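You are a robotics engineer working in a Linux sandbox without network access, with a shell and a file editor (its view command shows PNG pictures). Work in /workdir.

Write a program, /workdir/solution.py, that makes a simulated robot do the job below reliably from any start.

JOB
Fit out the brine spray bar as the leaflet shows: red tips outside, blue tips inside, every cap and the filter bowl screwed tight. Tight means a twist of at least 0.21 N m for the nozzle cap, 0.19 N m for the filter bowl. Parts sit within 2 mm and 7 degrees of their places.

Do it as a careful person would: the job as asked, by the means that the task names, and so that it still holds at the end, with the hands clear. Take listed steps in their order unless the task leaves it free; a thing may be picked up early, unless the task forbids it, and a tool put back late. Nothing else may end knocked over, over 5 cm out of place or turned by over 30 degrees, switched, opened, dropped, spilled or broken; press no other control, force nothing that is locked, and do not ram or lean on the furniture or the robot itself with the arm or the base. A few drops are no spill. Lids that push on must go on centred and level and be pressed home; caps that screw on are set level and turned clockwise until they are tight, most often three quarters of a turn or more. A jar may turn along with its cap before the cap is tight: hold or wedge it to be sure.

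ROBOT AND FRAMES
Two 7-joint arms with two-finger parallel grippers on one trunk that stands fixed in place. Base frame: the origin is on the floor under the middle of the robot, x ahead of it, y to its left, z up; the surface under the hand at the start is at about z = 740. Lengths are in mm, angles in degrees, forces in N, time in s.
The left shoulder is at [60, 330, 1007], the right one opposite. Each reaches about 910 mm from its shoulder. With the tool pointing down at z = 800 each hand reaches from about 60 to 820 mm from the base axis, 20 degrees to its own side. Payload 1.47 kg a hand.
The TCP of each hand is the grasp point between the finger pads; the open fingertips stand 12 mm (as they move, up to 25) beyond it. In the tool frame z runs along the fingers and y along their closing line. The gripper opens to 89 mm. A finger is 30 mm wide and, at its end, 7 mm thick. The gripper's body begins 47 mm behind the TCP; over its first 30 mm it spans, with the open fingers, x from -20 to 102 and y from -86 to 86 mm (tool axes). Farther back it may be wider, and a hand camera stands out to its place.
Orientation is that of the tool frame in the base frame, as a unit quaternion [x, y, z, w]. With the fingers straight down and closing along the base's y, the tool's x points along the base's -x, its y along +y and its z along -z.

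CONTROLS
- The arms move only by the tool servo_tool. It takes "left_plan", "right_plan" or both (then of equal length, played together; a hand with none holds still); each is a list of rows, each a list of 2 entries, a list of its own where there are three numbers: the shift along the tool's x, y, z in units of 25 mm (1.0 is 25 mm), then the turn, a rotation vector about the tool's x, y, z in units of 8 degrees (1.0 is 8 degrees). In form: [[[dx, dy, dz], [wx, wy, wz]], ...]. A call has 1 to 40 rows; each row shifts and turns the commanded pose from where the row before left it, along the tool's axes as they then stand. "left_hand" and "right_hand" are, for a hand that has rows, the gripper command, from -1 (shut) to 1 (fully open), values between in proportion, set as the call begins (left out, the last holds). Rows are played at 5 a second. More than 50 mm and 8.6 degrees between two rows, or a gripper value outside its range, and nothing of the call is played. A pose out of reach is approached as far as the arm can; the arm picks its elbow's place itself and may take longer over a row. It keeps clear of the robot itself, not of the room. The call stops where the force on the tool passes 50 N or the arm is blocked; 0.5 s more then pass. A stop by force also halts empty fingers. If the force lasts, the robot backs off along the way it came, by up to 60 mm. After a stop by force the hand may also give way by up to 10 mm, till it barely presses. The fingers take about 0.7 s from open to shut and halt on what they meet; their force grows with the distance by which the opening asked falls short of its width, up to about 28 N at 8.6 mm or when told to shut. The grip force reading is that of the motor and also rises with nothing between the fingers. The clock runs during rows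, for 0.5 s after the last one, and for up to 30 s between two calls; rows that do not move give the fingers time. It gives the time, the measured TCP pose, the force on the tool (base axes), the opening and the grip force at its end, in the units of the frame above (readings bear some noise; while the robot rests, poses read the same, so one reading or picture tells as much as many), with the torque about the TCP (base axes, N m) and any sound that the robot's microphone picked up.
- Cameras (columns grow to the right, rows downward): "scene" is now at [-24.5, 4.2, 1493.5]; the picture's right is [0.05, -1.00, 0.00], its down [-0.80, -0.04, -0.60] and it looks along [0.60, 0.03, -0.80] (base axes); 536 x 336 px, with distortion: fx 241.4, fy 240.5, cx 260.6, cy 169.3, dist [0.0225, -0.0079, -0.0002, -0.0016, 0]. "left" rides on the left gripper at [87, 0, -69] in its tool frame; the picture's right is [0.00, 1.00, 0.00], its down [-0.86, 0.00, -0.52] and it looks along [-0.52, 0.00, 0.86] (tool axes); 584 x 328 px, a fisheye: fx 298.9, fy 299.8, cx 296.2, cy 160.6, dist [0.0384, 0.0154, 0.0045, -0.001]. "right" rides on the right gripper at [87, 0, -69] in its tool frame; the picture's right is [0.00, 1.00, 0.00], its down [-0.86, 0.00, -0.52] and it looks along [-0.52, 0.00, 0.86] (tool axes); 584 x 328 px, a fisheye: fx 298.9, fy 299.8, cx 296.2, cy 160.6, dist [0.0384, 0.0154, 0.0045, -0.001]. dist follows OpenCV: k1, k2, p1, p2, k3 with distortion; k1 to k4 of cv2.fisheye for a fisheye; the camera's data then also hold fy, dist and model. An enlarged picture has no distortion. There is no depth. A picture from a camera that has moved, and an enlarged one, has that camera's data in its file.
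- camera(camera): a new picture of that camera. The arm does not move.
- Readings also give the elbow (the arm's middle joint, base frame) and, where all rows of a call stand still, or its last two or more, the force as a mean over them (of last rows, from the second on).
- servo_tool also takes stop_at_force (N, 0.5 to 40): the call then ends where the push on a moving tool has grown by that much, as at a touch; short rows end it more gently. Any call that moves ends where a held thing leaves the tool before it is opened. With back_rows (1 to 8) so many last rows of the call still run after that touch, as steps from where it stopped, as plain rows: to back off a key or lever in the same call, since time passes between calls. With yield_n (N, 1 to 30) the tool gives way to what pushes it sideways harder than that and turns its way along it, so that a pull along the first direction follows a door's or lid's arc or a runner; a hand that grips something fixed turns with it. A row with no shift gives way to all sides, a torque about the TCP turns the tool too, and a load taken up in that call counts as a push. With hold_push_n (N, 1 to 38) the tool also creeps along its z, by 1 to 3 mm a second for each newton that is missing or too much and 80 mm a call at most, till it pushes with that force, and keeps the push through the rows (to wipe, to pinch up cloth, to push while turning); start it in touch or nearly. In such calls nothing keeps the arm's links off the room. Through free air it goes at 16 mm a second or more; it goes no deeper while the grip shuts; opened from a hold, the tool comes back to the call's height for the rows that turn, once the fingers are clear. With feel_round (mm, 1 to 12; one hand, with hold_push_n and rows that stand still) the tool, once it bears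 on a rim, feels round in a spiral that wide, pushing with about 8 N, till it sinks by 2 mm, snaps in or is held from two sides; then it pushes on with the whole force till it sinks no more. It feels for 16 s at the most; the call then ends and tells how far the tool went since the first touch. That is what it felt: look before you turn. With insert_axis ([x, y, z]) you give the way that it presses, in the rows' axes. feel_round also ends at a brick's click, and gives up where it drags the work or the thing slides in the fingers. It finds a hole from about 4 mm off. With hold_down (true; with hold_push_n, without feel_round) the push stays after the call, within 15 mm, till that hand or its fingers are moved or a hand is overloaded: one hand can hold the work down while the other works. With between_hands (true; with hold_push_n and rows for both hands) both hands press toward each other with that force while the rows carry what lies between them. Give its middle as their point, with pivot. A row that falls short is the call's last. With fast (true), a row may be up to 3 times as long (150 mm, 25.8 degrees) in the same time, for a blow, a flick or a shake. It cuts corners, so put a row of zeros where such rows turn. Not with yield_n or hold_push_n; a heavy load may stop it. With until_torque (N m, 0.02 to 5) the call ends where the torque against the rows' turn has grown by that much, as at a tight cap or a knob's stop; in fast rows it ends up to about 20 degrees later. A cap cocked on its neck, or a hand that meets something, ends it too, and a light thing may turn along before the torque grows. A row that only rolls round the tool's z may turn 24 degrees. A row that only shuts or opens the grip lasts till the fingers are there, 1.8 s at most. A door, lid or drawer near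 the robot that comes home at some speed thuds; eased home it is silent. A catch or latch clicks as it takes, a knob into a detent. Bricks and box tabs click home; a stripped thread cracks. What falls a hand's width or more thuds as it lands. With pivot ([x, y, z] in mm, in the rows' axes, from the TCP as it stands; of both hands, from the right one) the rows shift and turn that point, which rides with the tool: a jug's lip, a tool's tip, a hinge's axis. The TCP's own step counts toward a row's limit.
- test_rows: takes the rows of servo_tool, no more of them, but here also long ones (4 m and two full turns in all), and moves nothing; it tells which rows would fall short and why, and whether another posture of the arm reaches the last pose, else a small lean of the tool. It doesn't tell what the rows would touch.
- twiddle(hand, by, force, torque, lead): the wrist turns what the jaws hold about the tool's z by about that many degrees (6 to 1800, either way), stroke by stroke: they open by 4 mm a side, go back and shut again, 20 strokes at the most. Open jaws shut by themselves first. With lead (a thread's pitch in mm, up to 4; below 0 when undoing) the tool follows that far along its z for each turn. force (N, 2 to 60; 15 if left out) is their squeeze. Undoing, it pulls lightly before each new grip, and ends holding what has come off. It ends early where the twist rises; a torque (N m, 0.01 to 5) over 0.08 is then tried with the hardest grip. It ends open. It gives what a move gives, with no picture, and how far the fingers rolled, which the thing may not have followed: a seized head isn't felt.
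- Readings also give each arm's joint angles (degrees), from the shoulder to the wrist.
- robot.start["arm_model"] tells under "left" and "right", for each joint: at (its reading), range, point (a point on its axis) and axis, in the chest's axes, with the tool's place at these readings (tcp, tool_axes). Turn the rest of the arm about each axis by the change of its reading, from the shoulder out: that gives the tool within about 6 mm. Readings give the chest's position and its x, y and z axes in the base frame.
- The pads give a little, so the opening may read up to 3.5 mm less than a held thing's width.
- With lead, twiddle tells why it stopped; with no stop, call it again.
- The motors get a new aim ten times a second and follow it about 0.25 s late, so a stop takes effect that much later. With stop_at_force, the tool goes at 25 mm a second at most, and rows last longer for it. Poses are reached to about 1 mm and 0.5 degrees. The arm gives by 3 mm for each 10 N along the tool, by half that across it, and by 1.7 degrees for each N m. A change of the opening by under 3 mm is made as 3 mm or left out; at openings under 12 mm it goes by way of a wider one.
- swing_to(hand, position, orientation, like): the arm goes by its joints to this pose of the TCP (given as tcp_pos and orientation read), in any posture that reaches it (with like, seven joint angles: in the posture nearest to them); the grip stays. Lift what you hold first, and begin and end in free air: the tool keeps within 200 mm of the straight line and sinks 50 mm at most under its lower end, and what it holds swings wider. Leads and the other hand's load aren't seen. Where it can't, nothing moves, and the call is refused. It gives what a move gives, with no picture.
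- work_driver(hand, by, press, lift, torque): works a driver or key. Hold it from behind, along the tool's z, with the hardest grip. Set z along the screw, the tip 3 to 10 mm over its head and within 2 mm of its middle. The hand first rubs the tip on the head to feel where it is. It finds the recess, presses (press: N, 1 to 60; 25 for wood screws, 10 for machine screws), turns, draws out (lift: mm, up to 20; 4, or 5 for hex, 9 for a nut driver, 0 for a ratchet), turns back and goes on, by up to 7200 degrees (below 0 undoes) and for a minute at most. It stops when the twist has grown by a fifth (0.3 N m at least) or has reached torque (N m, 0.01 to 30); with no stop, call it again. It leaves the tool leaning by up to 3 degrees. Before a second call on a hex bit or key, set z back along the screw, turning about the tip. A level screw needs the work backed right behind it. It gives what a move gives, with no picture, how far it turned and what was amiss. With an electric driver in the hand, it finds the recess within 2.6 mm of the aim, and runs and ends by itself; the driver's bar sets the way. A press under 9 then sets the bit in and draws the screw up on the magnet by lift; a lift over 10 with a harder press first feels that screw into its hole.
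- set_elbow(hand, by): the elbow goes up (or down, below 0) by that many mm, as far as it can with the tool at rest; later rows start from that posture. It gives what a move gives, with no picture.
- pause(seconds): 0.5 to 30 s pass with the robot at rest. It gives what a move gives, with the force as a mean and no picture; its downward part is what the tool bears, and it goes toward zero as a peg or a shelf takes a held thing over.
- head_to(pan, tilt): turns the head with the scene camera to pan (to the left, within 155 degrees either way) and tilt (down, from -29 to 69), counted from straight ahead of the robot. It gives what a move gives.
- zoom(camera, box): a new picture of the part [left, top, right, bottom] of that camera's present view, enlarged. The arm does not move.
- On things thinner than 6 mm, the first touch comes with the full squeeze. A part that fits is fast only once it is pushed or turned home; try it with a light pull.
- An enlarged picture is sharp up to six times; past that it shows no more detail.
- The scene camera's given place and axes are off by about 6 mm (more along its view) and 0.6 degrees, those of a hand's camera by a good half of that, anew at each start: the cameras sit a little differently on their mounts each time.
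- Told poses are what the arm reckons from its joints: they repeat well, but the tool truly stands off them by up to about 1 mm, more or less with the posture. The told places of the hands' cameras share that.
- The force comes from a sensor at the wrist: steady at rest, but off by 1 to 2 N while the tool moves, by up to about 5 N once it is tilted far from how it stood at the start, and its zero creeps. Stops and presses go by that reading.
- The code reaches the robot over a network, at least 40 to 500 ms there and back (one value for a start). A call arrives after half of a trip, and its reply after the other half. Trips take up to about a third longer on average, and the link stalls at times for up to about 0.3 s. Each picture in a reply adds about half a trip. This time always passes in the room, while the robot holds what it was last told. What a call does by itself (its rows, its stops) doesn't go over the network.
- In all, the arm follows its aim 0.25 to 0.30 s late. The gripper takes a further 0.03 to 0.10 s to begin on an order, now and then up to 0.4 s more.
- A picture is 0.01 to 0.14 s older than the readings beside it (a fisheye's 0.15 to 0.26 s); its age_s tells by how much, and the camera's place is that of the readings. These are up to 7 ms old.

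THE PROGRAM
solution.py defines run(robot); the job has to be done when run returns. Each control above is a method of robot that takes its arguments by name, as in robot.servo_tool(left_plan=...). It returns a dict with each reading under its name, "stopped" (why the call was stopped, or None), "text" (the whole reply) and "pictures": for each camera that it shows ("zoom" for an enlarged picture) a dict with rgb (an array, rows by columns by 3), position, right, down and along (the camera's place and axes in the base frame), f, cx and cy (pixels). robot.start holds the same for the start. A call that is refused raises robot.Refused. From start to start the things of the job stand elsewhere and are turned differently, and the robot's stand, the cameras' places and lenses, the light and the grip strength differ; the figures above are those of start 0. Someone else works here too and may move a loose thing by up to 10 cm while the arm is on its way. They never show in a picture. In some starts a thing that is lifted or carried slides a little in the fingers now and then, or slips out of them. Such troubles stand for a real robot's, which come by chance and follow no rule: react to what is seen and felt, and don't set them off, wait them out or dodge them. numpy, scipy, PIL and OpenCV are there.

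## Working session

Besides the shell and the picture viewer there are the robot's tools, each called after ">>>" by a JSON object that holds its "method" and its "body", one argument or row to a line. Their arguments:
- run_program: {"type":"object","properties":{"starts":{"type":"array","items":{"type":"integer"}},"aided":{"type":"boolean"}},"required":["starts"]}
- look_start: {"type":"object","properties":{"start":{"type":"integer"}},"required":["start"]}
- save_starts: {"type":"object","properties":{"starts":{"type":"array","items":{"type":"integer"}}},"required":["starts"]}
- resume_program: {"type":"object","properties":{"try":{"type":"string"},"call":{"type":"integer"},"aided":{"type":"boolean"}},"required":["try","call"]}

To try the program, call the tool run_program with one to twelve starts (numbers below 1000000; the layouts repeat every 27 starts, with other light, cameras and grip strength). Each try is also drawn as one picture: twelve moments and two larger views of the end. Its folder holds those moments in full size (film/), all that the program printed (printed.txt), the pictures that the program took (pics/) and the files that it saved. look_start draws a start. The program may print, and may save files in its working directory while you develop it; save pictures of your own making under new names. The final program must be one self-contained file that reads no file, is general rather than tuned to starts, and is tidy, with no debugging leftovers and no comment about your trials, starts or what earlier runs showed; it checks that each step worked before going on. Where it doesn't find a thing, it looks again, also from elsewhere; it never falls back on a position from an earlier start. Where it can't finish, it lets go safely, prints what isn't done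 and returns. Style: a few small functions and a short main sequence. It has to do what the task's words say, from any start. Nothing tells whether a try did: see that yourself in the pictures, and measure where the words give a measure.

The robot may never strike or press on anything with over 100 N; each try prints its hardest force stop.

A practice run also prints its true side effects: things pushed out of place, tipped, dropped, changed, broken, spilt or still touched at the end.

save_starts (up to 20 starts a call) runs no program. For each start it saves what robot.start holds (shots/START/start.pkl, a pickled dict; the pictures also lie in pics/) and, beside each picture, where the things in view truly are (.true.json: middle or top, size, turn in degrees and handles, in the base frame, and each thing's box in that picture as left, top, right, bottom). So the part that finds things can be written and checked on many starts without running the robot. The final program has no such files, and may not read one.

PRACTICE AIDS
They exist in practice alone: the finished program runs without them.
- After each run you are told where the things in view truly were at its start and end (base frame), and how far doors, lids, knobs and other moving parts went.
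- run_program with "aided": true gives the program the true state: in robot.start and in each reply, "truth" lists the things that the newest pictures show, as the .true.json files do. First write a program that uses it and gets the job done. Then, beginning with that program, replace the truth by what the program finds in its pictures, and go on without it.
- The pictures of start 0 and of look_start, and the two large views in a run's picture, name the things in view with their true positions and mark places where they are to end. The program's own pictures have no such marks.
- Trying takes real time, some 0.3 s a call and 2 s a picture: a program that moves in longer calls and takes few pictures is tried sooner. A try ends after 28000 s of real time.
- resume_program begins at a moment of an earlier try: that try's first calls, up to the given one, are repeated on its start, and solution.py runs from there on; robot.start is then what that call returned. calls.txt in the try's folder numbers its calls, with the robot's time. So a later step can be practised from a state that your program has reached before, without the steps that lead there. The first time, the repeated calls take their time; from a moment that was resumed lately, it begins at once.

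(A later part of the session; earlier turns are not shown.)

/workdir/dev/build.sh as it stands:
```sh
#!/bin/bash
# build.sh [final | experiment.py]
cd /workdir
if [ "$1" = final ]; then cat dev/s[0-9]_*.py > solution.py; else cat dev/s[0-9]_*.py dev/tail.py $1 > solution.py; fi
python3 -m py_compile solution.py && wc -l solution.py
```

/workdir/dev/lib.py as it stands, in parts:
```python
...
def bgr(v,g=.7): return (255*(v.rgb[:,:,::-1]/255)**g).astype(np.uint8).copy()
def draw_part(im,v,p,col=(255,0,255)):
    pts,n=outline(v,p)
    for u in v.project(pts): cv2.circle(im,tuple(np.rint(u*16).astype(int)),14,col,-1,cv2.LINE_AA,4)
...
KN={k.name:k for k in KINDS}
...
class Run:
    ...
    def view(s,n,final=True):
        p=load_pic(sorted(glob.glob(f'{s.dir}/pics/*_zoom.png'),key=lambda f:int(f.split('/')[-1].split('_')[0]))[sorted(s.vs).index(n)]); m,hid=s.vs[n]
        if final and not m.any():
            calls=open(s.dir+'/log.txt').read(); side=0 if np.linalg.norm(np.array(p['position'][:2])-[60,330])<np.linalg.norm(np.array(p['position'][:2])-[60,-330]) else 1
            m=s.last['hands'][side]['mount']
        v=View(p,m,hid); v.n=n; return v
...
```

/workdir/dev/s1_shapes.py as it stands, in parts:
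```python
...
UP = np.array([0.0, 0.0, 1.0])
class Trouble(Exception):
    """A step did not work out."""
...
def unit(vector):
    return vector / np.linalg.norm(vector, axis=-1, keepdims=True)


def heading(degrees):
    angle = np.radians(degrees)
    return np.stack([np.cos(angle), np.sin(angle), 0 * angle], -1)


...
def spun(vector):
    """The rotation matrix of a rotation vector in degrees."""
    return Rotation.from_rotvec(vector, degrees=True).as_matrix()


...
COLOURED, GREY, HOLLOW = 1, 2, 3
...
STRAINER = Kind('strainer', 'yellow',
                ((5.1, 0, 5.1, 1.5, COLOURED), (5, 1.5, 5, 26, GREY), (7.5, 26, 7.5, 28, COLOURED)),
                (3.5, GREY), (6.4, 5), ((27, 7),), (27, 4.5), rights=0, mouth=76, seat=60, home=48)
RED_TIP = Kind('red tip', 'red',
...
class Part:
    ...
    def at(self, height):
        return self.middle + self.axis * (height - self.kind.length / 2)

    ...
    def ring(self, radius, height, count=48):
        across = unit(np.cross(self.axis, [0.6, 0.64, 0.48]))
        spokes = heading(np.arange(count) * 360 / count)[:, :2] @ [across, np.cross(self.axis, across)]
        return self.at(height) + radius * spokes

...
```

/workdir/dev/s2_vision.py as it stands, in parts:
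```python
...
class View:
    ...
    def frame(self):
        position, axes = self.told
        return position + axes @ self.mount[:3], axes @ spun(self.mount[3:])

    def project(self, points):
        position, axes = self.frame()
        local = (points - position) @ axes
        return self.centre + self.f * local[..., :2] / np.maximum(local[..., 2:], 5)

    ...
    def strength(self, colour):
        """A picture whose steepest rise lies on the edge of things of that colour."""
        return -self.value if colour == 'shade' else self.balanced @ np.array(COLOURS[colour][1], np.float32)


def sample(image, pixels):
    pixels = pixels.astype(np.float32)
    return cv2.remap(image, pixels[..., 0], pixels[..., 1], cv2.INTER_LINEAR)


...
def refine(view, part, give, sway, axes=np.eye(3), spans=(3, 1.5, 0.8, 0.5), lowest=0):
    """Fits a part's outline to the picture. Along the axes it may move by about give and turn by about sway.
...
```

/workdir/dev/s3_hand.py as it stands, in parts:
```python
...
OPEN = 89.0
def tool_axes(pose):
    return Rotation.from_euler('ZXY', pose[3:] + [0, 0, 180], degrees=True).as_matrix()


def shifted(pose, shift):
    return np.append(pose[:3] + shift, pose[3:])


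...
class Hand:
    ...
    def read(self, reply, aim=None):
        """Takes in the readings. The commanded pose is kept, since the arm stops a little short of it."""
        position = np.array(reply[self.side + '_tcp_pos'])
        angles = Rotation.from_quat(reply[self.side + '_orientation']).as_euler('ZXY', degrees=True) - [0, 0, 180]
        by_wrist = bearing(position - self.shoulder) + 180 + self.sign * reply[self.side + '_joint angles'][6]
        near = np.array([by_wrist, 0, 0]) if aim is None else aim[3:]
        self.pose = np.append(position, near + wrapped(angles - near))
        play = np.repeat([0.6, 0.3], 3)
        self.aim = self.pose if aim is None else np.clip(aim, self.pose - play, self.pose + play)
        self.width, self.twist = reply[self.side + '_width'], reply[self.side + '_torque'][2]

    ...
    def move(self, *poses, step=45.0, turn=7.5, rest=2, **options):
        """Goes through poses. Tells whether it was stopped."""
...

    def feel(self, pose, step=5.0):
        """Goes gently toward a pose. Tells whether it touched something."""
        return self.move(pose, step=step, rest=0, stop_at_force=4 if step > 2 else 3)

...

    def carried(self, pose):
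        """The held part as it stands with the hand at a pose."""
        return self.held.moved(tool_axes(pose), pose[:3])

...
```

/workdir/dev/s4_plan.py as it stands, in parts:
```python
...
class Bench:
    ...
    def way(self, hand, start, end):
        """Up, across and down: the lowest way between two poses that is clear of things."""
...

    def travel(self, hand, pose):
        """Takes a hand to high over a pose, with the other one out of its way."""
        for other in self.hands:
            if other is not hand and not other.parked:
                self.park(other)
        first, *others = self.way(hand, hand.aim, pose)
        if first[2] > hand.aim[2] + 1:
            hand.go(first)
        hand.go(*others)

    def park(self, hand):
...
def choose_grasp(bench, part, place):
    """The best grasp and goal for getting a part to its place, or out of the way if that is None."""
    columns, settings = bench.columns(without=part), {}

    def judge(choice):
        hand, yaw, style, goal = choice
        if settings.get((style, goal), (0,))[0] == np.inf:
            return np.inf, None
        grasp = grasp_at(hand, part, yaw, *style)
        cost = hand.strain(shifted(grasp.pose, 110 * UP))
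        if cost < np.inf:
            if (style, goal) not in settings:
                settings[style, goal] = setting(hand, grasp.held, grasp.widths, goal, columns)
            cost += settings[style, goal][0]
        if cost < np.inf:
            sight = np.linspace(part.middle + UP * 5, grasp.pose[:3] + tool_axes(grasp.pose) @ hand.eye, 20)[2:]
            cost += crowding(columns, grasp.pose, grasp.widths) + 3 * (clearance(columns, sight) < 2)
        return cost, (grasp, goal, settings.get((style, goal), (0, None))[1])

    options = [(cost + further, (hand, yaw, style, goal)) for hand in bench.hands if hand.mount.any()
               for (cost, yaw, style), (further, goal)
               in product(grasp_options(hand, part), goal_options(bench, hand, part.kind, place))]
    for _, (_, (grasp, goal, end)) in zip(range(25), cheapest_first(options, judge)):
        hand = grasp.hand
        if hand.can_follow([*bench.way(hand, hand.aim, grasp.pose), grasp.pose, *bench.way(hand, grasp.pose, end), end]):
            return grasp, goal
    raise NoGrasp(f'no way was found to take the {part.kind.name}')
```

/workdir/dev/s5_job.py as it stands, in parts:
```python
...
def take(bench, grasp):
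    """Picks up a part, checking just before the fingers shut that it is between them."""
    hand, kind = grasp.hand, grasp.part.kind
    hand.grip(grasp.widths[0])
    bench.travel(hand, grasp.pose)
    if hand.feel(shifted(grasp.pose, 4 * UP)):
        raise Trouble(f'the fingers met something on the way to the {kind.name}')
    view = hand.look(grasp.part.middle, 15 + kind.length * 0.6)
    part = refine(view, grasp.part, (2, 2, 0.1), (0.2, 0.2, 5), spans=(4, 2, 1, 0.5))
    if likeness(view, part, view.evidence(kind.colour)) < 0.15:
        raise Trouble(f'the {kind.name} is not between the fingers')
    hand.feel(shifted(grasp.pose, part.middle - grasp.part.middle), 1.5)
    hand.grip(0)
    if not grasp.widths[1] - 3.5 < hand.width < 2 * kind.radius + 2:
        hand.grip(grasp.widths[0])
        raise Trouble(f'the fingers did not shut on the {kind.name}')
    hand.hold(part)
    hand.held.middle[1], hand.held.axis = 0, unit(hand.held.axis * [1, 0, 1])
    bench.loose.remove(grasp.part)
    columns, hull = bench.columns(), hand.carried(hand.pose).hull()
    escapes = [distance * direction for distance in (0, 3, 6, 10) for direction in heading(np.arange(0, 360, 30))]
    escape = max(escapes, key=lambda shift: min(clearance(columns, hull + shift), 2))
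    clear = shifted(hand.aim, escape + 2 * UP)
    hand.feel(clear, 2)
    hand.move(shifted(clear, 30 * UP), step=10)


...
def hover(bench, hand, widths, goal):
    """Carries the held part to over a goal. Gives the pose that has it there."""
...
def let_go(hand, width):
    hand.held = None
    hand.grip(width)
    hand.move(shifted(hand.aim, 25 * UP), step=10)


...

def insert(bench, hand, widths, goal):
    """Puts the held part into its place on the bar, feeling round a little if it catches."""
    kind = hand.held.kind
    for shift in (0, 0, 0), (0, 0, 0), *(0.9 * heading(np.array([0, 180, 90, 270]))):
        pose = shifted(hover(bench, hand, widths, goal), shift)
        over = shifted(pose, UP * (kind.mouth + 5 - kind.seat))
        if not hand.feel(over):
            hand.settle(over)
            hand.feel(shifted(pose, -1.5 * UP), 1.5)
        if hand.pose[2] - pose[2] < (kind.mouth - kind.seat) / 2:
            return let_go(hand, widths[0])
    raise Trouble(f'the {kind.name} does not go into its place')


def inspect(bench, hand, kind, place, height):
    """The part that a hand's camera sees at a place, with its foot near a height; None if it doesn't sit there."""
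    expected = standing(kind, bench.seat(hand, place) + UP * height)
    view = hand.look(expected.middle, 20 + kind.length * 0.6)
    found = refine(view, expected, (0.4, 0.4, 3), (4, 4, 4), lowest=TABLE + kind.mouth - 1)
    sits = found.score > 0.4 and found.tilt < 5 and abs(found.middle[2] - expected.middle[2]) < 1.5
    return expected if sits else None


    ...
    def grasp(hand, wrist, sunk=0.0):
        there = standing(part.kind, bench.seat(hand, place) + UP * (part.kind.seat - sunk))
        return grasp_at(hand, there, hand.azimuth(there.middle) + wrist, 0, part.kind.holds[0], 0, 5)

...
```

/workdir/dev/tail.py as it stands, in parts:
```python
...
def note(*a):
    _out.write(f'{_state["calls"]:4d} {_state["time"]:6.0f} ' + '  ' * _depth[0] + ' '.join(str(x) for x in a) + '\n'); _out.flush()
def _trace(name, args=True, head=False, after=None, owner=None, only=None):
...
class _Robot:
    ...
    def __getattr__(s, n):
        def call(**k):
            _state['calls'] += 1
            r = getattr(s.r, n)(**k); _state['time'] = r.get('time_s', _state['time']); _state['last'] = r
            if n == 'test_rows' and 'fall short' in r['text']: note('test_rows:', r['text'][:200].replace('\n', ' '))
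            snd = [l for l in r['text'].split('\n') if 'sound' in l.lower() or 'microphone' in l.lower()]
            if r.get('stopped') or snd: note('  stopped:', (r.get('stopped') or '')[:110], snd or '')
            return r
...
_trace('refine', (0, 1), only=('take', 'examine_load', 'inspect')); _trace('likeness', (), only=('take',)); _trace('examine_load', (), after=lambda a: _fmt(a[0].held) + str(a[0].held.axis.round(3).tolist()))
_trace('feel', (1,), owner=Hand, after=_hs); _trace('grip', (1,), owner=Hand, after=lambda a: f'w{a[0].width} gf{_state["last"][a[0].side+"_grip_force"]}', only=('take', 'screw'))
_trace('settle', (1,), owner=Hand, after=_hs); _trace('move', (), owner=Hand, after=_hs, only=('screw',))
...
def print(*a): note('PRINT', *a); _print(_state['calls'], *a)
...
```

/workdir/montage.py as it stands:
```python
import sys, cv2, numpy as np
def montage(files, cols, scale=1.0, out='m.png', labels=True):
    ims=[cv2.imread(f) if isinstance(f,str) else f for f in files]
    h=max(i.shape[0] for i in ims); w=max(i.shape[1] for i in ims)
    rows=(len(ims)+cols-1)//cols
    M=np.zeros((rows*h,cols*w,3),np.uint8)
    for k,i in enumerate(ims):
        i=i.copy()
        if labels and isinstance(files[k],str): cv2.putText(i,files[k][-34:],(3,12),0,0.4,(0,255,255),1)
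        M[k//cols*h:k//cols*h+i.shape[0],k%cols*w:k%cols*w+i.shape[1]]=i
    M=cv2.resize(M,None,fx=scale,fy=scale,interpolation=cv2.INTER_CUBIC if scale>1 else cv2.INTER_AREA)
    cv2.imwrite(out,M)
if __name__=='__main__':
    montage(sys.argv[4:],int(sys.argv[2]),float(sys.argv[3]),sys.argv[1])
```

View /workdir/v/a.png

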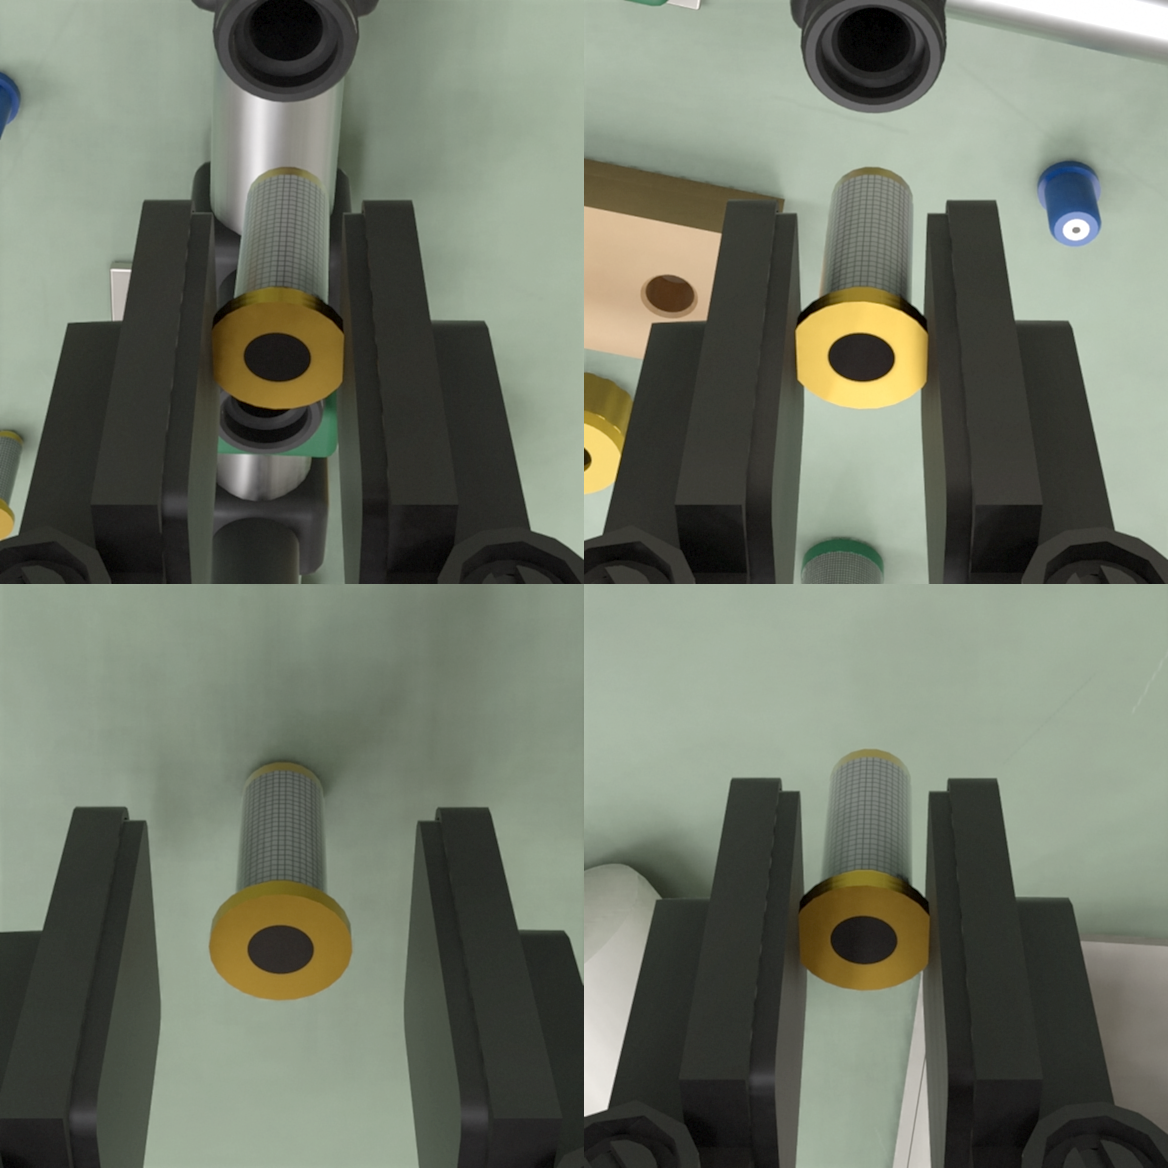

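```bash
cd /workdir && python3 - <<'E'
import sys,re; sys.path.insert(0,'dev')
from lib import *
for name in ('016_start5','016_start0'):
    r=Run(name)
    for l in open(r.dir+'/log.txt'):
        m=re.search(r'refine V(\d+) <strainer .*-> <strainer \[(.*?)\] t0\.[0-3]',l)
        if m and abs(float(m[2].split(',')[2])-754)<.3:
            v=r.view(int(m[1])); p=Part(STRAINER,np.array(eval(m[2])),UP)
            K=replace(STRAINER,pieces=((4,0,4,26,GREY),(7.5,26,7.5,28,COLOURED)))
            p=refine(v,replace(p,kind=K),(2,2,.01),(.01,.01,.01),spans=(1,.5,.5))
            cam=v.frame()[0]; d=unit((cam-p.middle)*[1,1,0])
            s=v.strength('yellow'); hs=np.arange(-2,6,.25)
            prof=sample(s,v.project(np.array([[p.at(h)+5*spun(a*UP)@d for h in hs] for a in np.arange(-25,26,3)]))).mean(0)
            print(m[1],p.middle,round(p.score,2),np.rint(prof*100).astype(int))
print(hs)
E
```

```text
112 [584.69 383.92 753.97] 0.99 [ 4  4  4  4  4  4  4  4  5 10 17 23 26 27 27 26 20 10  3  0  0  0  0  0  0  0  0  0  0  0  0  0]
137 [731.03 319.75 753.97] 0.99 [ 3  3  3  3  4  3  3  4  6 11 18 25 28 29 29 27 20  9  1 -1 -1 -2 -2 -1 -2 -2 -2 -2 -2 -2 -2 -2]
220 [731.22 319.26 753.96] 0.98 [ 5  5  5  5  5  4  5  4  5  8 12 17 19 20 20 20 16 10  4  2  1  1  1  1  1  1  1  2  1  1  2  1]
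284 [546.13 317.68 753.97] 1.0 [ 4  4  4  4  4  4  4  4  7 12 17 20 21 21 21 17 11  5  2  1  1  1  1  1  1  1  2  2  1  1  1  1]
310 [586.9  244.63 753.97] 1.0 [ 4  4  4  4  4  4  4  4  7 11 16 20 21 21 21 18 12  6  2  2  2  1  1  2  1  1  2  2  1  1  2  1]
120 [633.55 181.09 753.99] 1.0 [ 2  2  2  2  2  1  1  1  1  1  1  5 12 21 26 28 29 28 23 13  3 -2 -1 -2 -3 -2 -2 -2 -2 -2 -2 -2]
146 [661.89   3.72 753.99] 0.99 [ 2  2  2  2  2  1  1  1  1  2  3  7 16 27 33 35 35 35 28 14  2 -3 -3 -4 -4 -3 -3 -4 -4 -3 -4 -4]
[-2.   -1.75 -1.5  -1.25 -1.   -0.75 -0.5  -0.25  0.    0.25  0.5   0.75  1.    1.25  1.5   1.75  2.    2.25  2.5   2.75  3.    3.25  3.5   3.75  4.    4.25  4.5   4.75  5.    5.25  5.5   5.75]
```

```bash
cd /workdir && grep -E "<calibrate" runs/016_start0/log.txt | cut -c1-100; python3 - <<'E'
import sys,re; sys.path.insert(0,'dev')
from lib import *
for name in ('016_start5','016_start0'):
    r=Run(name)
    for l in open(r.dir+'/log.txt'):
        m=re.search(r'refine V(\d+) <strainer .*-> <strainer \[(.*?)\] t0\.[0-3]',l)
        if m and abs(float(m[2].split(',')[2])-754)<.3:
            v=r.view(int(m[1])); p=Part(STRAINER,np.array(eval(m[2])),UP)
            cam=v.frame()[0]; d=unit((cam-p.middle)*[1,1,0]); A=np.array([d,np.cross(UP,d),UP]).T
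            K=replace(STRAINER,pieces=((4,0,4,26,GREY),(7.5,26,7.5,28,COLOURED)))
            a=refine(v,replace(p,kind=K),(2,2,5),(.01,.01,.01),spans=(1,.5,.5,.5))
            K=replace(STRAINER,pieces=((5,0.2,5,2,COLOURED),(5,2,5,26,GREY),(7.5,26,7.5,28,COLOURED)))
            b=refine(v,replace(p,kind=K),(2,2,5),(.01,.01,.01),spans=(1,.5,.5,.5))
            c=refine(v,replace(p,kind=K),(2,2,.01),(5,5,5),spans=(1,.5,.5,.5))
            print(m[1],(cam-p.middle)@A,(a.middle-p.middle)@A,(b.middle-p.middle)@A,round(b.score,2),(c.middle-p.middle)@A,np.degrees(c.axis@A)[:2],round(c.score,2))
E
```

```text
  78    143   <calibrate -> None [-5.1, -1.88, -1.43, -0.17, 0.0, -0.11] {95: array([598.7,  24.1, 7
 109    202   <calibrate -> None [-0.1, -0.39, -0.4, 0.0, 0.12, 0.03] {95: array([599.3,  24.6, 740.
112 [ 89.74   0.   107.35] [ 0.67 -0.    0.5 ] [-0.1  -0.01 -0.24] 0.98 [ 0.09 -0.02  0.  ] [0.38 0.08] 0.97
137 [ 89.55   0.   107.95] [ 0.69 -0.01  0.54] [-0.08 -0.01 -0.21] 0.97 [ 0.08 -0.02  0.  ] [0.34 0.04] 0.97
220 [ 88.14   0.   108.37] [ 0.5  -0.01  0.34] [-0.17  0.   -0.32] 0.99 [0.09 0.02 0.  ] [ 0.41 -0.14] 0.98
284 [ 88.5    0.   108.65] [ 0.72 -0.01  0.59] [0.22 0.   0.1 ] 0.97 [0.14 0.03 0.  ] [ 0.07 -0.18] 0.99
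310 [ 88.91  -0.   108.45] [ 0.72 -0.01  0.58] [0.14 0.   0.02] 0.98 [0.12 0.03 0.  ] [ 0.16 -0.2 ] 0.98
120 [ 87.72  -0.   104.15] [-0.14 -0.01 -0.18] [-1.49 -0.02 -1.47] 0.97 [-0.3  -0.05 -0.  ] [1.34 0.16] 0.98
146 [ 88.99   0.   103.35] [-0.14 -0.01 -0.17] [-1.5  -0.02 -1.44] 0.97 [-0.3  -0.03 -0.  ] [1.34 0.11] 0.99
```

```bash
cd /workdir && rm -f v/a.png && python3 - <<'E'
import sys,re; sys.path.insert(0,'dev')
from lib import *
ims=[]
for name,n,mid in (('016_start5',112,[584.69,383.92,753.97]),('016_start0',120,[633.55,181.09,753.99])):
    r=Run(name); v=r.view(n); p=Part(STRAINER,np.array(mid),UP); im=bgr(v)
    c=np.rint(v.project(p.middle)).astype(int); x0,y0=c[0]-90,c[1]-125
    im=cv2.resize(im[y0:y0+270,x0:x0+180],None,fx=3,fy=3,interpolation=cv2.INTER_CUBIC)
    for rr,h in ((5,0),(5,2),(7.5,26),(7.5,28),(3.5,28)):
        for u in (v.project(p.ring(rr,h))-[x0,y0]+.5)*3-.5: cv2.circle(im,tuple(np.rint(u*16).astype(int)),20,(255,0,255),-1,cv2.LINE_AA,4)
    ims.append(im)
montage(ims,2,1.0,'v/a.png')
E
```

```text
(no output)
```

View /workdir/v/a.png

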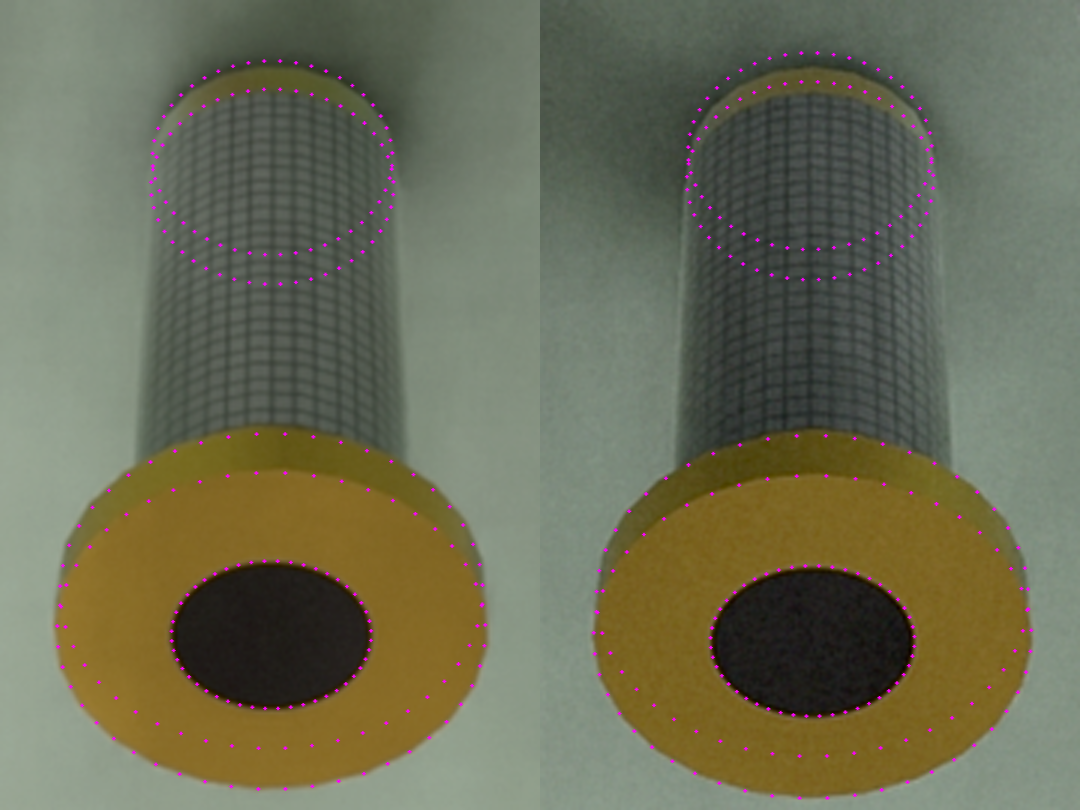

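```bash
cd /workdir && python3 - <<'E'
import re
def sub(f,a,b):
    s=open(f).read(); assert s.count(a)==1,(f,a,s.count(a)); open(f,'w').write(s.replace(a,b))
sub('dev/s1_shapes.py',"""((5.1, 0, 5.1, 1.5, COLOURED), (5, 1.5, 5, 26, GREY), (7.5, 26, 7.5, 28, COLOURED)),
                (3.5, GREY), (6.4, 5), ((27, 7),), (27, 4.5), rights=0, mouth=76, seat=60, home=48)""",
"""((4.7, 0, 5, 2.2, COLOURED), (5, 2.2, 5, 25.6, GREY), (7.5, 25.6, 7.5, 28, COLOURED)),
                (3.5, GREY), (6.4, 5), ((27, 7),), (27, 4.5), rights=0, mouth=76, seat=62, home=48)""")
sub('dev/s3_hand.py',"""        play = np.repeat([0.6, 0.3], 3)
        self.aim = self.pose if aim is None else np.clip(aim, self.pose - play, self.pose + play)""",
"""        play = np.repeat([0.8, 0.25], 3) * (not reply.get('stopped'))
        self.aim = self.pose if aim is None else np.clip(aim, self.pose - play, self.pose + play)""")
s=open('dev/s3_hand.py').read()
a=s.index("    def feel(self"); b=s.index("    def carried(")
s=s[:a]+'''    def feel(self, pose, step=5.0, force=4):
        """Goes gently toward a pose. Tells whether it touched something."""
        return self.move(pose, step=step, rest=0, stop_at_force=force)

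    def settle(self, pose):
        """Comes down on a pose exactly. The joints move in notches, so the readings on the way are averaged."""
        for count in range(1, 5):
            if self.feel(shifted(pose, (4 - count) * UP)):
                return True
            self.aim = self.aim + (self.pose - self.aim) / count

    def grip(self, width):
        self.move(**{self.side + '_hand': 2 * min(width / OPEN, 1) - 1})

'''+s[b:]
open('dev/s3_hand.py','w').write(s)
sub('dev/s5_job.py',"    hand.feel(shifted(grasp.pose, part.middle - grasp.part.middle), 1.5)\n","    hand.settle(shifted(grasp.pose, part.middle - grasp.part.middle))\n")
s=open('dev/s5_job.py').read()
a=s.index("def insert("); b=s.index("def inspect(")
s=s[:a]+'''def insert(bench, hand, widths, goal):
    """Puts the held part into its place on the bar, feeling round for it if it catches."""
    kind = hand.held.kind
    for _ in range(3):
        pose = hover(bench, hand, widths, goal)
        over = shifted(pose, UP * (kind.mouth + 3 - kind.seat))
        if hand.feel(shifted(over, 4 * UP)) or hand.settle(over):
            continue
        if hand.feel(shifted(pose, -2 * UP), 1.5, 6):
            hand.move(hold_push_n=8, feel_round=3, insert_axis=list(-tool_axes(hand.pose)[2]))
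        if hand.pose[2] - pose[2] < (kind.mouth - kind.seat) / 2:
            return let_go(hand, widths[0])
    raise Trouble(f'the {kind.name} does not go into its place')


'''+s[b:]
open('dev/s5_job.py','w').write(s)
sub('dev/s4_plan.py',"""        hand = grasp.hand
        if hand.can_follow""","""        hand = grasp.hand
        bench.make_way(hand)
        if hand.can_follow""")
sub('dev/s4_plan.py','''    def travel(self, hand, pose):
        """Takes a hand to high over a pose, with the other one out of its way."""
        for other in self.hands:
            if other is not hand and not other.parked:
                self.park(other)
''','''    def make_way(self, hand):
        for other in self.hands:
            if other is not hand and not other.parked:
                self.park(other)

    def travel(self, hand, pose):
        """Takes a hand to high over a pose, with the other one out of its way."""
        self.make_way(hand)
''')
sub('dev/tail.py',"""            if r.get('stopped') or snd: note('  stopped:', (r.get('stopped') or '')[:110], snd or '')""",
"""            if 'feel_round' in k: note('  ROUND', r['text'].split('time_s')[0][:400].replace('\\n', ' '), r.get('left_tcp_pos' if 'left_plan' in k else 'right_tcp_pos'))
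            elif r.get('stopped') or snd: note('  stopped:', (r.get('stopped') or '')[8:75], snd or '')""")
sub('dev/tail.py',"_trace('feel', (1,), owner=Hand, after=_hs);","_trace('feel', (1,), owner=Hand, after=_hs, only=('insert', 'set_down', 'screw'));")
E
dev/build.sh
```

```text
1275 solution.py
```

>>> {"method": "run_program", "body": {
  "starts": [0,5]
}}

```text
start 0: the program ran to its end; ended at 366 s after 208 calls; force stops 0; side effects: none; picture: runs/018_start0/film.png
truly, at the start (base frame, mm): tip strainer middle [635.0, 181.0, 754.0], turned 34.0 degrees; red spray tip middle [379.0, 20.0, 749.0], turned 159.0 degrees; tip strainer middle [662.0, 4.0, 754.0], turned -173.0 degrees; blue spray tip middle [468.0, -294.0, 749.0], turned -24.0 degrees; tip strainer middle [580.0, -23.0, 754.0], turned -102.0 degrees; blue spray tip middle [420.0, 6.0, 749.0], turned -18.0 degrees; tip strainer middle [515.0, -2.0, 754.0], turned -176.0 degrees; red spray tip middle [373.0, -152.0, 749.0], turned 180.0 degrees; filter screen middle [680.0, -55.0, 770.0], turned 82.0 degrees; nozzle cap middle [412.0, 195.0, 748.0], turned -174.0 degrees; nozzle cap middle [582.0, 281.0, 748.0], turned -59.0 degrees; nozzle cap middle [646.0, -205.0, 748.0], turned 155.0 degrees; nozzle cap middle [396.0, -202.0, 748.0], turned 135.0 degrees; filter bowl middle [486.0, 343.0, 765.0], turned -37.0 degrees; strainer block middle [490.0, 120.0, 749.0], turned -90.0 degrees
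truly, at the end (base frame, mm): tip strainer middle [601.0, 25.0, 802.0], turned 38.0 degrees; red spray tip middle [379.0, 20.0, 749.0], turned 159.0 degrees; tip strainer middle [600.0, -55.0, 802.0], turned -179.0 degrees; blue spray tip middle [468.0, -294.0, 749.0], turned -24.0 degrees; tip strainer middle [580.0, -23.0, 754.0], turned -102.0 degrees; blue spray tip middle [420.0, 6.0, 749.0], turned -18.0 degrees; tip strainer middle [600.0, -135.0, 802.0], turned -173.0 degrees; red spray tip middle [373.0, -152.0, 749.0], turned 180.0 degrees; filter screen middle [680.0, -55.0, 770.0], turned 82.0 degrees; nozzle cap middle [412.0, 195.0, 748.0], turned -174.0 degrees; nozzle cap middle [582.0, 281.0, 748.0], turned -59.0 degrees; nozzle cap middle [646.0, -205.0, 748.0], turned 155.0 degrees; nozzle cap middle [396.0, -202.0, 748.0], turned 135.0 degrees; filter bowl middle [486.0, 343.0, 765.0], turned -37.0 degrees; strainer block middle [490.0, 120.0, 749.0], turned -90.0 degrees; leaflet middle [863.0, 18.0, 873.0], turned -77.0 degrees
208 Trying again: no way was found to take the strainer.
208 Trying again: no way was found to take the strainer.
208 Trying again: no way was found to take the strainer.
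208 Trying again: no way was found to take the strainer.
208 Trying again: no way was found to take the strainer.
208 Trying again: no way was found to take the strainer.
208 Trying again: no way was found to take the strainer.
208 Trying again: no way was found to take the strainer.
 line 1273, in run
    try: (globals().get('experiment') or _run)(_Robot(robot))
         ~~~~~~~~~~~~~~~~~~~~~~~~~~~~~~~~~~~~~^^^^^^^^^^^^^^^
  File "solution.py", line 1190, in run
    fit(bench, kind, place)
    ~~~^^^^^^^^^^^^^^^^^^^^
  File "solution.py", line 1269, in fit
    def fit(*a): dump(0); return _fit(*a)
                                 ~~~~^^^^
  File "solution.py", line 1221, in g
    try: r = f(*a, **k)
             ~^^^^^^^^^
  File "solution.py", line 1178, in fit
    raise Trouble(f'the {kind.name} could not be fitted')
<run_path>.Trouble: the strainer could not be fitted

start 5: the program ran to its end; ended at 1272 s after 701 calls; force stops 0; side effects: none; picture: runs/018_start5/film.png
truly, at the start (base frame, mm): tip strainer middle [547.0, 318.0, 754.0], turned 90.0 degrees; red spray tip middle [458.0, 124.0, 749.0], turned -176.0 degrees; tip strainer middle [584.0, 385.0, 754.0], turned -132.0 degrees; blue spray tip middle [583.0, -36.0, 749.0], turned -7.0 degrees; tip strainer middle [588.0, 245.0, 754.0], turned -128.0 degrees; blue spray tip middle [519.0, -165.0, 749.0], turned -119.0 degrees; tip strainer middle [578.0, -153.0, 754.0], turned 142.0 degrees; red spray tip middle [467.0, -117.0, 749.0], turned -81.0 degrees; filter screen middle [431.0, -13.0, 770.0], turned -74.0 degrees; nozzle cap middle [485.0, 206.0, 748.0], turned -95.0 degrees; nozzle cap middle [475.0, 71.0, 748.0], turned 77.0 degrees; nozzle cap middle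 [702.0, -141.0, 748.0], turned -103.0 degrees; nozzle cap middle [586.0, -321.0, 748.0], turned 30.0 degrees; filter bowl middle [693.0, 168.0, 765.0], turned 127.0 degrees; strainer block middle [540.0, 120.0, 749.0], turned -90.0 degrees
truly, at the end (base frame, mm): tip strainer middle [650.0, -55.0, 802.0], turned 86.0 degrees; red spray tip middle [650.0, 25.0, 824.0], turned 118.0 degrees; tip strainer middle [650.0, 25.0, 802.0], turned -145.0 degrees; blue spray tip middle [650.0, -55.0, 824.0], turned -26.0 degrees; tip strainer middle [650.0, -215.0, 802.0], turned 178.0 degrees; blue spray tip middle [650.0, -135.0, 825.0], turned -141.0 degrees; tip strainer middle [650.0, -135.0, 802.0], turned 149.0 degrees; red spray tip middle [650.0, -216.0, 825.0], turned -123.0 degrees; filter screen middle [650.0, 120.0, 822.0], turned -71.0 degrees; nozzle cap middle [650.0, 25.0, 814.0], turned 62.0 degrees; nozzle cap middle [650.0, -55.0, 814.0], turned 170.0 degrees; nozzle cap middle [650.0, -135.0, 814.0], turned 76.0 degrees; nozzle cap middle [650.0, -215.0, 814.0], turned -165.0 degrees; filter bowl middle [693.0, 168.0, 765.0], turned 127.0 degrees; strainer block middle [540.0, 120.0, 749.0], turned -90.0 degrees; leaflet middle [880.0, -14.0, 873.0], turned -86.0 degrees
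701 Trying again: no way was found to take the filter bowl.
701 Trying again: no way was found to take the filter bowl.
701 Trying again: no way was found to take the filter bowl.
701 Trying again: no way was found to take the filter bowl.
701 Trying again: no way was found to take the filter bowl.
701 Trying again: no way was found to take the filter bowl.
701 Trying again: no way was found to take the filter bowl.
701 Trying again: no way was found to take the filter bowl.
ne 1273, in run
    try: (globals().get('experiment') or _run)(_Robot(robot))
         ~~~~~~~~~~~~~~~~~~~~~~~~~~~~~~~~~~~~~^^^^^^^^^^^^^^^
  File "solution.py", line 1190, in run
    fit(bench, kind, place)
    ~~~^^^^^^^^^^^^^^^^^^^^
  File "solution.py", line 1269, in fit
    def fit(*a): dump(0); return _fit(*a)
                                 ~~~~^^^^
  File "solution.py", line 1221, in g
    try: r = f(*a, **k)
             ~^^^^^^^^^
  File "solution.py", line 1178, in fit
    raise Trouble(f'the {kind.name} could not be fitted')
<run_path>.Trouble: the filter bowl could not be fitted
```

```bash
cd /workdir && L=runs/018_start5/log.txt; grep -E "PRINT|> fit|ROUND|<?inspect|examine_load" $L | cut -c1-250 | sed 's/  */ /g' | head -64
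```

```text
 101 194 > fit strainer 95
 122 227 examine_load -> None <strainer [-0.22, -0.4, 31.51] t179.2 b-57 s0.80>[0.008, -0.012, -1.0] 
 132 241 inspect left strainer 95 48 -> <strainer [649.81, 24.49, 802.0] t0.0 b0 s0.00> 
 132 241 > fit strainer 175
 153 270 examine_load -> None <strainer [-0.96, -0.32, 31.42] t179.5 b-12 s0.81>[0.008, -0.002, -1.0] 
 163 284 inspect left strainer 175 48 -> <strainer [650.19, -55.53, 802.0] t0.0 b0 s0.00> 
 163 284 > fit strainer 255
 184 315 examine_load -> None <strainer [0.66, -0.51, 31.22] t178.8 b-44 s0.81>[0.015, -0.014, -1.0] 
 214 368 examine_load -> None <strainer [-0.23, 0.34, 30.95] t177.7 b89 s0.80>[0.001, 0.041, -0.999] 
 224 381 inspect right strainer 255 48 -> <strainer [649.8, -135.01, 802.0] t0.0 b0 s0.00> 
 224 381 > fit strainer 335
 245 408 examine_load -> None <strainer [0.06, 0.5, 30.94] t177.9 b90 s0.82>[0.0, 0.036, -0.999] 
 255 421 inspect right strainer 335 48 -> <strainer [649.44, -215.23, 802.0] t0.0 b0 s0.00> 
 255 421 > fit red tip 95
 277 455 examine_load -> None <red tip [-0.14, -0.07, 22.53] t176.7 b-12 s0.69>[0.057, -0.012, -0.998] 
 287 469 inspect left red tip 95 76 -> <red tip [649.81, 24.49, 825.0] t0.0 b0 s0.00> 
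 287 469 > fit red tip 335
 309 504 examine_load -> None <red tip [-4.52, 1.16, 25.62] t168.4 b-179 s0.67>[-0.201, -0.005, -0.98] 
 320 518 inspect right red tip 335 76 -> None 
 320 518 > fit blue tip 175
 341 551 examine_load -> None <blue tip [-0.11, 0.0, 23.08] t177.9 b-9 s0.65>[0.037, -0.006, -0.999] 
 351 563 inspect right blue tip 175 76 -> <blue tip [649.24, -55.13, 825.0] t0.0 b0 s0.00> 
 351 563 > fit blue tip 255
 372 589 examine_load -> None <blue tip [0.02, -0.17, 23.5] t177.6 b-10 s0.68>[0.041, -0.007, -0.999] 
 382 601 inspect right blue tip 255 76 -> <blue tip [649.8, -135.01, 825.0] t0.0 b0 s0.00> 
 382 601 > fit cap 95
 404 636 examine_load -> None <cap [-0.28, -0.18, 19.51] t179.4 b160 s0.68>[-0.011, 0.004, -1.0] 
 414 649 inspect left cap 95 71 -> <cap [649.81, 24.49, 819.0] t0.0 b0 s0.00> 
 472 783 inspect left cap 95 66 -> <cap [649.81, 24.49, 814.0] t0.0 b0 s0.00> 
 472 783 > fit cap 175
 494 821 examine_load -> None <cap [-0.14, 0.34, 19.12] t175.4 b-1 s0.69>[0.08, -0.002, -0.997] 
 503 851 ROUND [648.1, -53.1, 835.7]
 506 854 inspect right cap 175 71 -> <cap [649.24, -55.13, 819.0] t0.0 b0 s0.00> 
 543 957 inspect right cap 175 66 -> <cap [649.24, -55.13, 814.0] t0.0 b0 s0.00> 
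 543 957 > fit cap 255
 564 984 examine_load -> None <cap [0.01, -0.22, 19.25] t175.3 b1 s0.72>[0.081, 0.001, -0.997] 
 573 998 ROUND [647.7, -135.1, 837.6]
 576 1000 inspect right cap 255 71 -> <cap [649.8, -135.01, 819.0] t0.0 b0 s0.00> 
 606 1090 inspect right cap 255 66 -> <cap [649.8, -135.01, 814.0] t0.0 b0 s0.00> 
 606 1090 > fit cap 335
 627 1117 examine_load -> None <cap [-0.05, 0.23, 19.24] t175.1 b-1 s0.61>[0.085, -0.002, -0.996] 
 636 1131 ROUND [647.0, -214.8, 837.4]
 639 1134 inspect right cap 335 71 -> <cap [649.44, -215.23, 819.0] t0.0 b0 s0.00> 
 669 1224 inspect right cap 335 66 -> <cap [649.44, -215.23, 814.0] t0.0 b0 s0.00> 
 669 1224 > fit filter screen 0
 691 1258 examine_load -> None <filter screen [-0.01, -0.44, 20.89] t178.8 b15 s0.73>[0.02, 0.005, -1.0] 
 701 1272 inspect left filter screen 0 52 -> <filter screen [649.86, 119.49, 822.0] t0.0 b0 s0.00> 
 701 1272 > fit filter bowl 0
 701 1272 PRINT Trying again: no way was found to take the filter bowl.
 701 1272 PRINT Trying again: no way was found to take the filter bowl.
 701 1272 PRINT Trying again: no way was found to take the filter bowl.
 701 1272 PRINT Trying again: no way was found to take the filter bowl.
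 701 1272 PRINT Trying again: no way was found to take the filter bowl.
 701 1272 PRINT Trying again: no way was found to take the filter bowl.
 701 1272 PRINT Trying again: no way was found to take the filter bowl.
 701 1272 PRINT Trying again: no way was found to take the filter bowl.
```

```bash
cd /workdir && L=runs/018_start5/log.txt; awk '($1>=300 && $1<=320) || ($1>=494 && $1<=545)' $L | grep -v "grip \|look_at\|detect" | cut -c1-170 | sed 's/  */ /g'; rm -f v/a.png; python3 - <<'E'
import sys,re; sys.path.insert(0,'dev')
from lib import *
r=Run('018_start5'); ims=[]
L=open(r.dir+'/log.txt').read()
for n in (277,309,341,494,320,691):
    v=r.view(n); im=bgr(v)
    m=re.findall(rf'refine V{n} .*-> <(.*?) (\[.*?\]) t(\S+) b(\S+)',L)[-1]; t,b=np.radians(float(m[2])),float(m[3])
    draw_part(im,v,Part(KN[m[0]],np.array(eval(m[1])),heading(b)*np.sin(t)+UP*np.cos(t))); ims.append(im[92:492,92:492])
montage(ims,3,1.0,'v/a.png')
E
```

```text
 303 496 settle [ 465.9 -116.8 772. 77.7 0. 0. ] -> None at [ 465.6 -116.9 772.5 77.5 0.2 0.1] w27.2 F[0.0, 0.1, 0.1] Tz0.01 q[13.7, 32.6, 120.
 306 500 > insert right (27, 12) Goal[[ 649.4 -215.2] 335 0.0]
 309 504 refine V309 <red tip [649.93, -216.01, 862.8] t0.3 b-124 s0.96> -> <red tip [649.31, -214.43, 862.83] t2.5 b-104 s0.68> 
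 309 504 refine V309 <red tip [649.93, -216.01, 862.8] t0.3 b-124 s0.96> -> <red tip [650.31, -211.32, 859.49] t11.5 b70 s0.67> 
 309 504 examine_load -> None <red tip [-4.52, 1.16, 25.62] t168.4 b-179 s0.67>[-0.201, -0.005, -0.98] 
 312 509 feel [ 647.3 -224.6 858.2 71. -0.3 -11.6] -> False at [ 647.7 -224.9 857.7 70.9 -0.2 -11.8] w12.0 F[0.2, 0.0, 0.1] Tz0.01 q[28.4, 50.9, 98.1]
 316 513 settle [ 647.3 -224.6 854.2 71. -0.3 -11.6] -> None at [ 646.9 -224.6 853.8 71. -0.5 -11.4] w12.0 F[0.3, 0.0, 0.0] Tz0.01 q[28.2, 50.2, 98.3
 317 514 feel [ 647.3 -224.6 847.2 71. -0.3 -11.6] -> False at [ 646.9 -224.7 849.6 71. -0.5 -11.4] w12.0 F[-1.9, -0.3, 5.1] Tz0.02 q[28.5, 49.7, 98.
 320 518 refine V320 <red tip [649.44, -215.23, 825.0] t0.0 b0 s0.00> -> <red tip [649.17, -215.23, 825.31] t12.4 b76 s0.96> 
 320 518 inspect right red tip 335 76 -> None 
 320 518 > fit blue tip 175
 494 821 refine V494 <cap [649.4, -54.84, 862.52] t0.1 b-176 s0.59> -> <cap [649.09, -55.11, 862.58] t4.3 b-14 s0.69> 
 494 821 examine_load -> None <cap [-0.14, 0.34, 19.12] t175.4 b-1 s0.69>[0.08, -0.002, -0.997] 
 497 827 feel [648.7 -53.8 854.1 125. -0.1 4.6] -> False at [648.2 -53.2 853.4 125.3 0. 4.7] w32.0 F[0.4, 0.1, 0.1] Tz0.02 q[-11.1, 61.6, 87.1] 
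 501 831 settle [648.7 -53.8 850.1 125. -0.1 4.6] -> None at [648.3 -54.3 850. 124.8 0. 4.7] w32.0 F[0.5, 0.1, 0.1] Tz0.02 q[-11.0, 61.2, 87.5] 
 502 834 stopped: in row 10 (right hand): the force on the tool changed by as much as 
 502 834 feel [648.7 -53.8 836.1 125. -0.1 4.6] -> True at [648.6 -53.2 838. 124.7 0. 4.7] w32.0 F[-0.3, 1.1, 1.0] Tz0.01 q[-12.8, 60.1, 88.6] 
 503 851 ROUND [648.1, -53.1, 835.7]
 506 854 refine V506 <cap [649.24, -55.13, 819.0] t0.0 b0 s0.00> -> <cap [649.24, -55.14, 819.53] t2.5 b-52 s0.88> 
 506 854 inspect right cap 175 71 -> <cap [649.24, -55.13, 819.0] t0.0 b0 s0.00> 
 506 854 > screw <cap [0.0, 0.0, 9.0] t0.0 b0 s0.00> 175
 510 866 feel [649.2 -55.1 838.7 335. 0. 0. ] -> False at [648.5 -55.3 837.6 334.7 -0.2 0.1] w40.0 F[0.5, 0.4, 0.0] Tz0.03 q[-36.1, 67.7, -111.3] 
 513 877 move -> False at [649.8 -56.3 836.8 74.8 -0. 0.2] w32.0 F[3.2, 0.4, -0.1] Tz0.05 q[1.3, 60.7, 129.5] 
 517 895 move -> False at [649.7 -56.6 837.5 75. -0.2 -0. ] w32.0 F[0.8, -0.4, 4.4] Tz0.05 q[1.3, 60.3, 129.2] 
 521 914 move -> False at [649.6 -56.5 833.4 74.7 -0.2 -0. ] w32.0 F[3.1, 0.4, 0.0] Tz0.05 q[2.2, 59.7, 129.0] 
 525 928 stopped: in row 18 (right hand): the torque grew by the amount asked; the co 
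 525 928 move -> True at [649.6 -55.7 834.5 219.6 -0.3 -0. ] w32.0 F[-3.6, -1.7, 1.5] Tz-0.02 q[-19.2, 62.3, -4.6] 
 530 934 settle [649.2 -55.1 833.7 225. 0. 0. ] -> None at [648.9 -55.6 833.5 224.9 0.2 -0.3] w40.8 F[0.6, 0.5, 0.2] Tz0.03 q[-20.3, 62.4, -9.1] 
 532 940 move -> False at [649. -55.4 834. 185.4 -0. -0.3] w32.0 F[1.1, 0.6, 0.0] Tz0.25 q[-13.8, 61.4, 26.9] 
 537 946 settle [649.2 -55.1 833.7 225. 0. 0. ] -> None at [649.8 -55.6 834.1 224.9 0.2 0.3] w41.2 F[0.7, 0.4, 0.3] Tz0.03 q[-19.4, 61.4, -9.6] 
 539 953 move -> False at [650.1 -55.4 834.1 185.4 0. 0. ] w32.0 F[1.1, 1.0, 0.3] Tz0.31 q[-13.0, 61.0, 26.5] 
 542 957 <screw -> right 
 543 957 refine V543 <cap [649.24, -55.13, 814.0] t0.0 b0 s0.00> -> <cap [649.22, -55.2, 814.44] t2.4 b42 s0.82> 
 543 957 inspect right cap 175 66 -> <cap [649.24, -55.13, 814.0] t0.0 b0 s0.00> 
 543 957 > fit cap 255
 544 957 choose_grasp <cap [704.01, -141.06, 748.0] t0.0 b-176 s0.98> 255 -> (G[right [ 704. -141.1 767.7 186.4 0. 0. ] rel170 (43, 31) held[ 0. 0. 19.7
```

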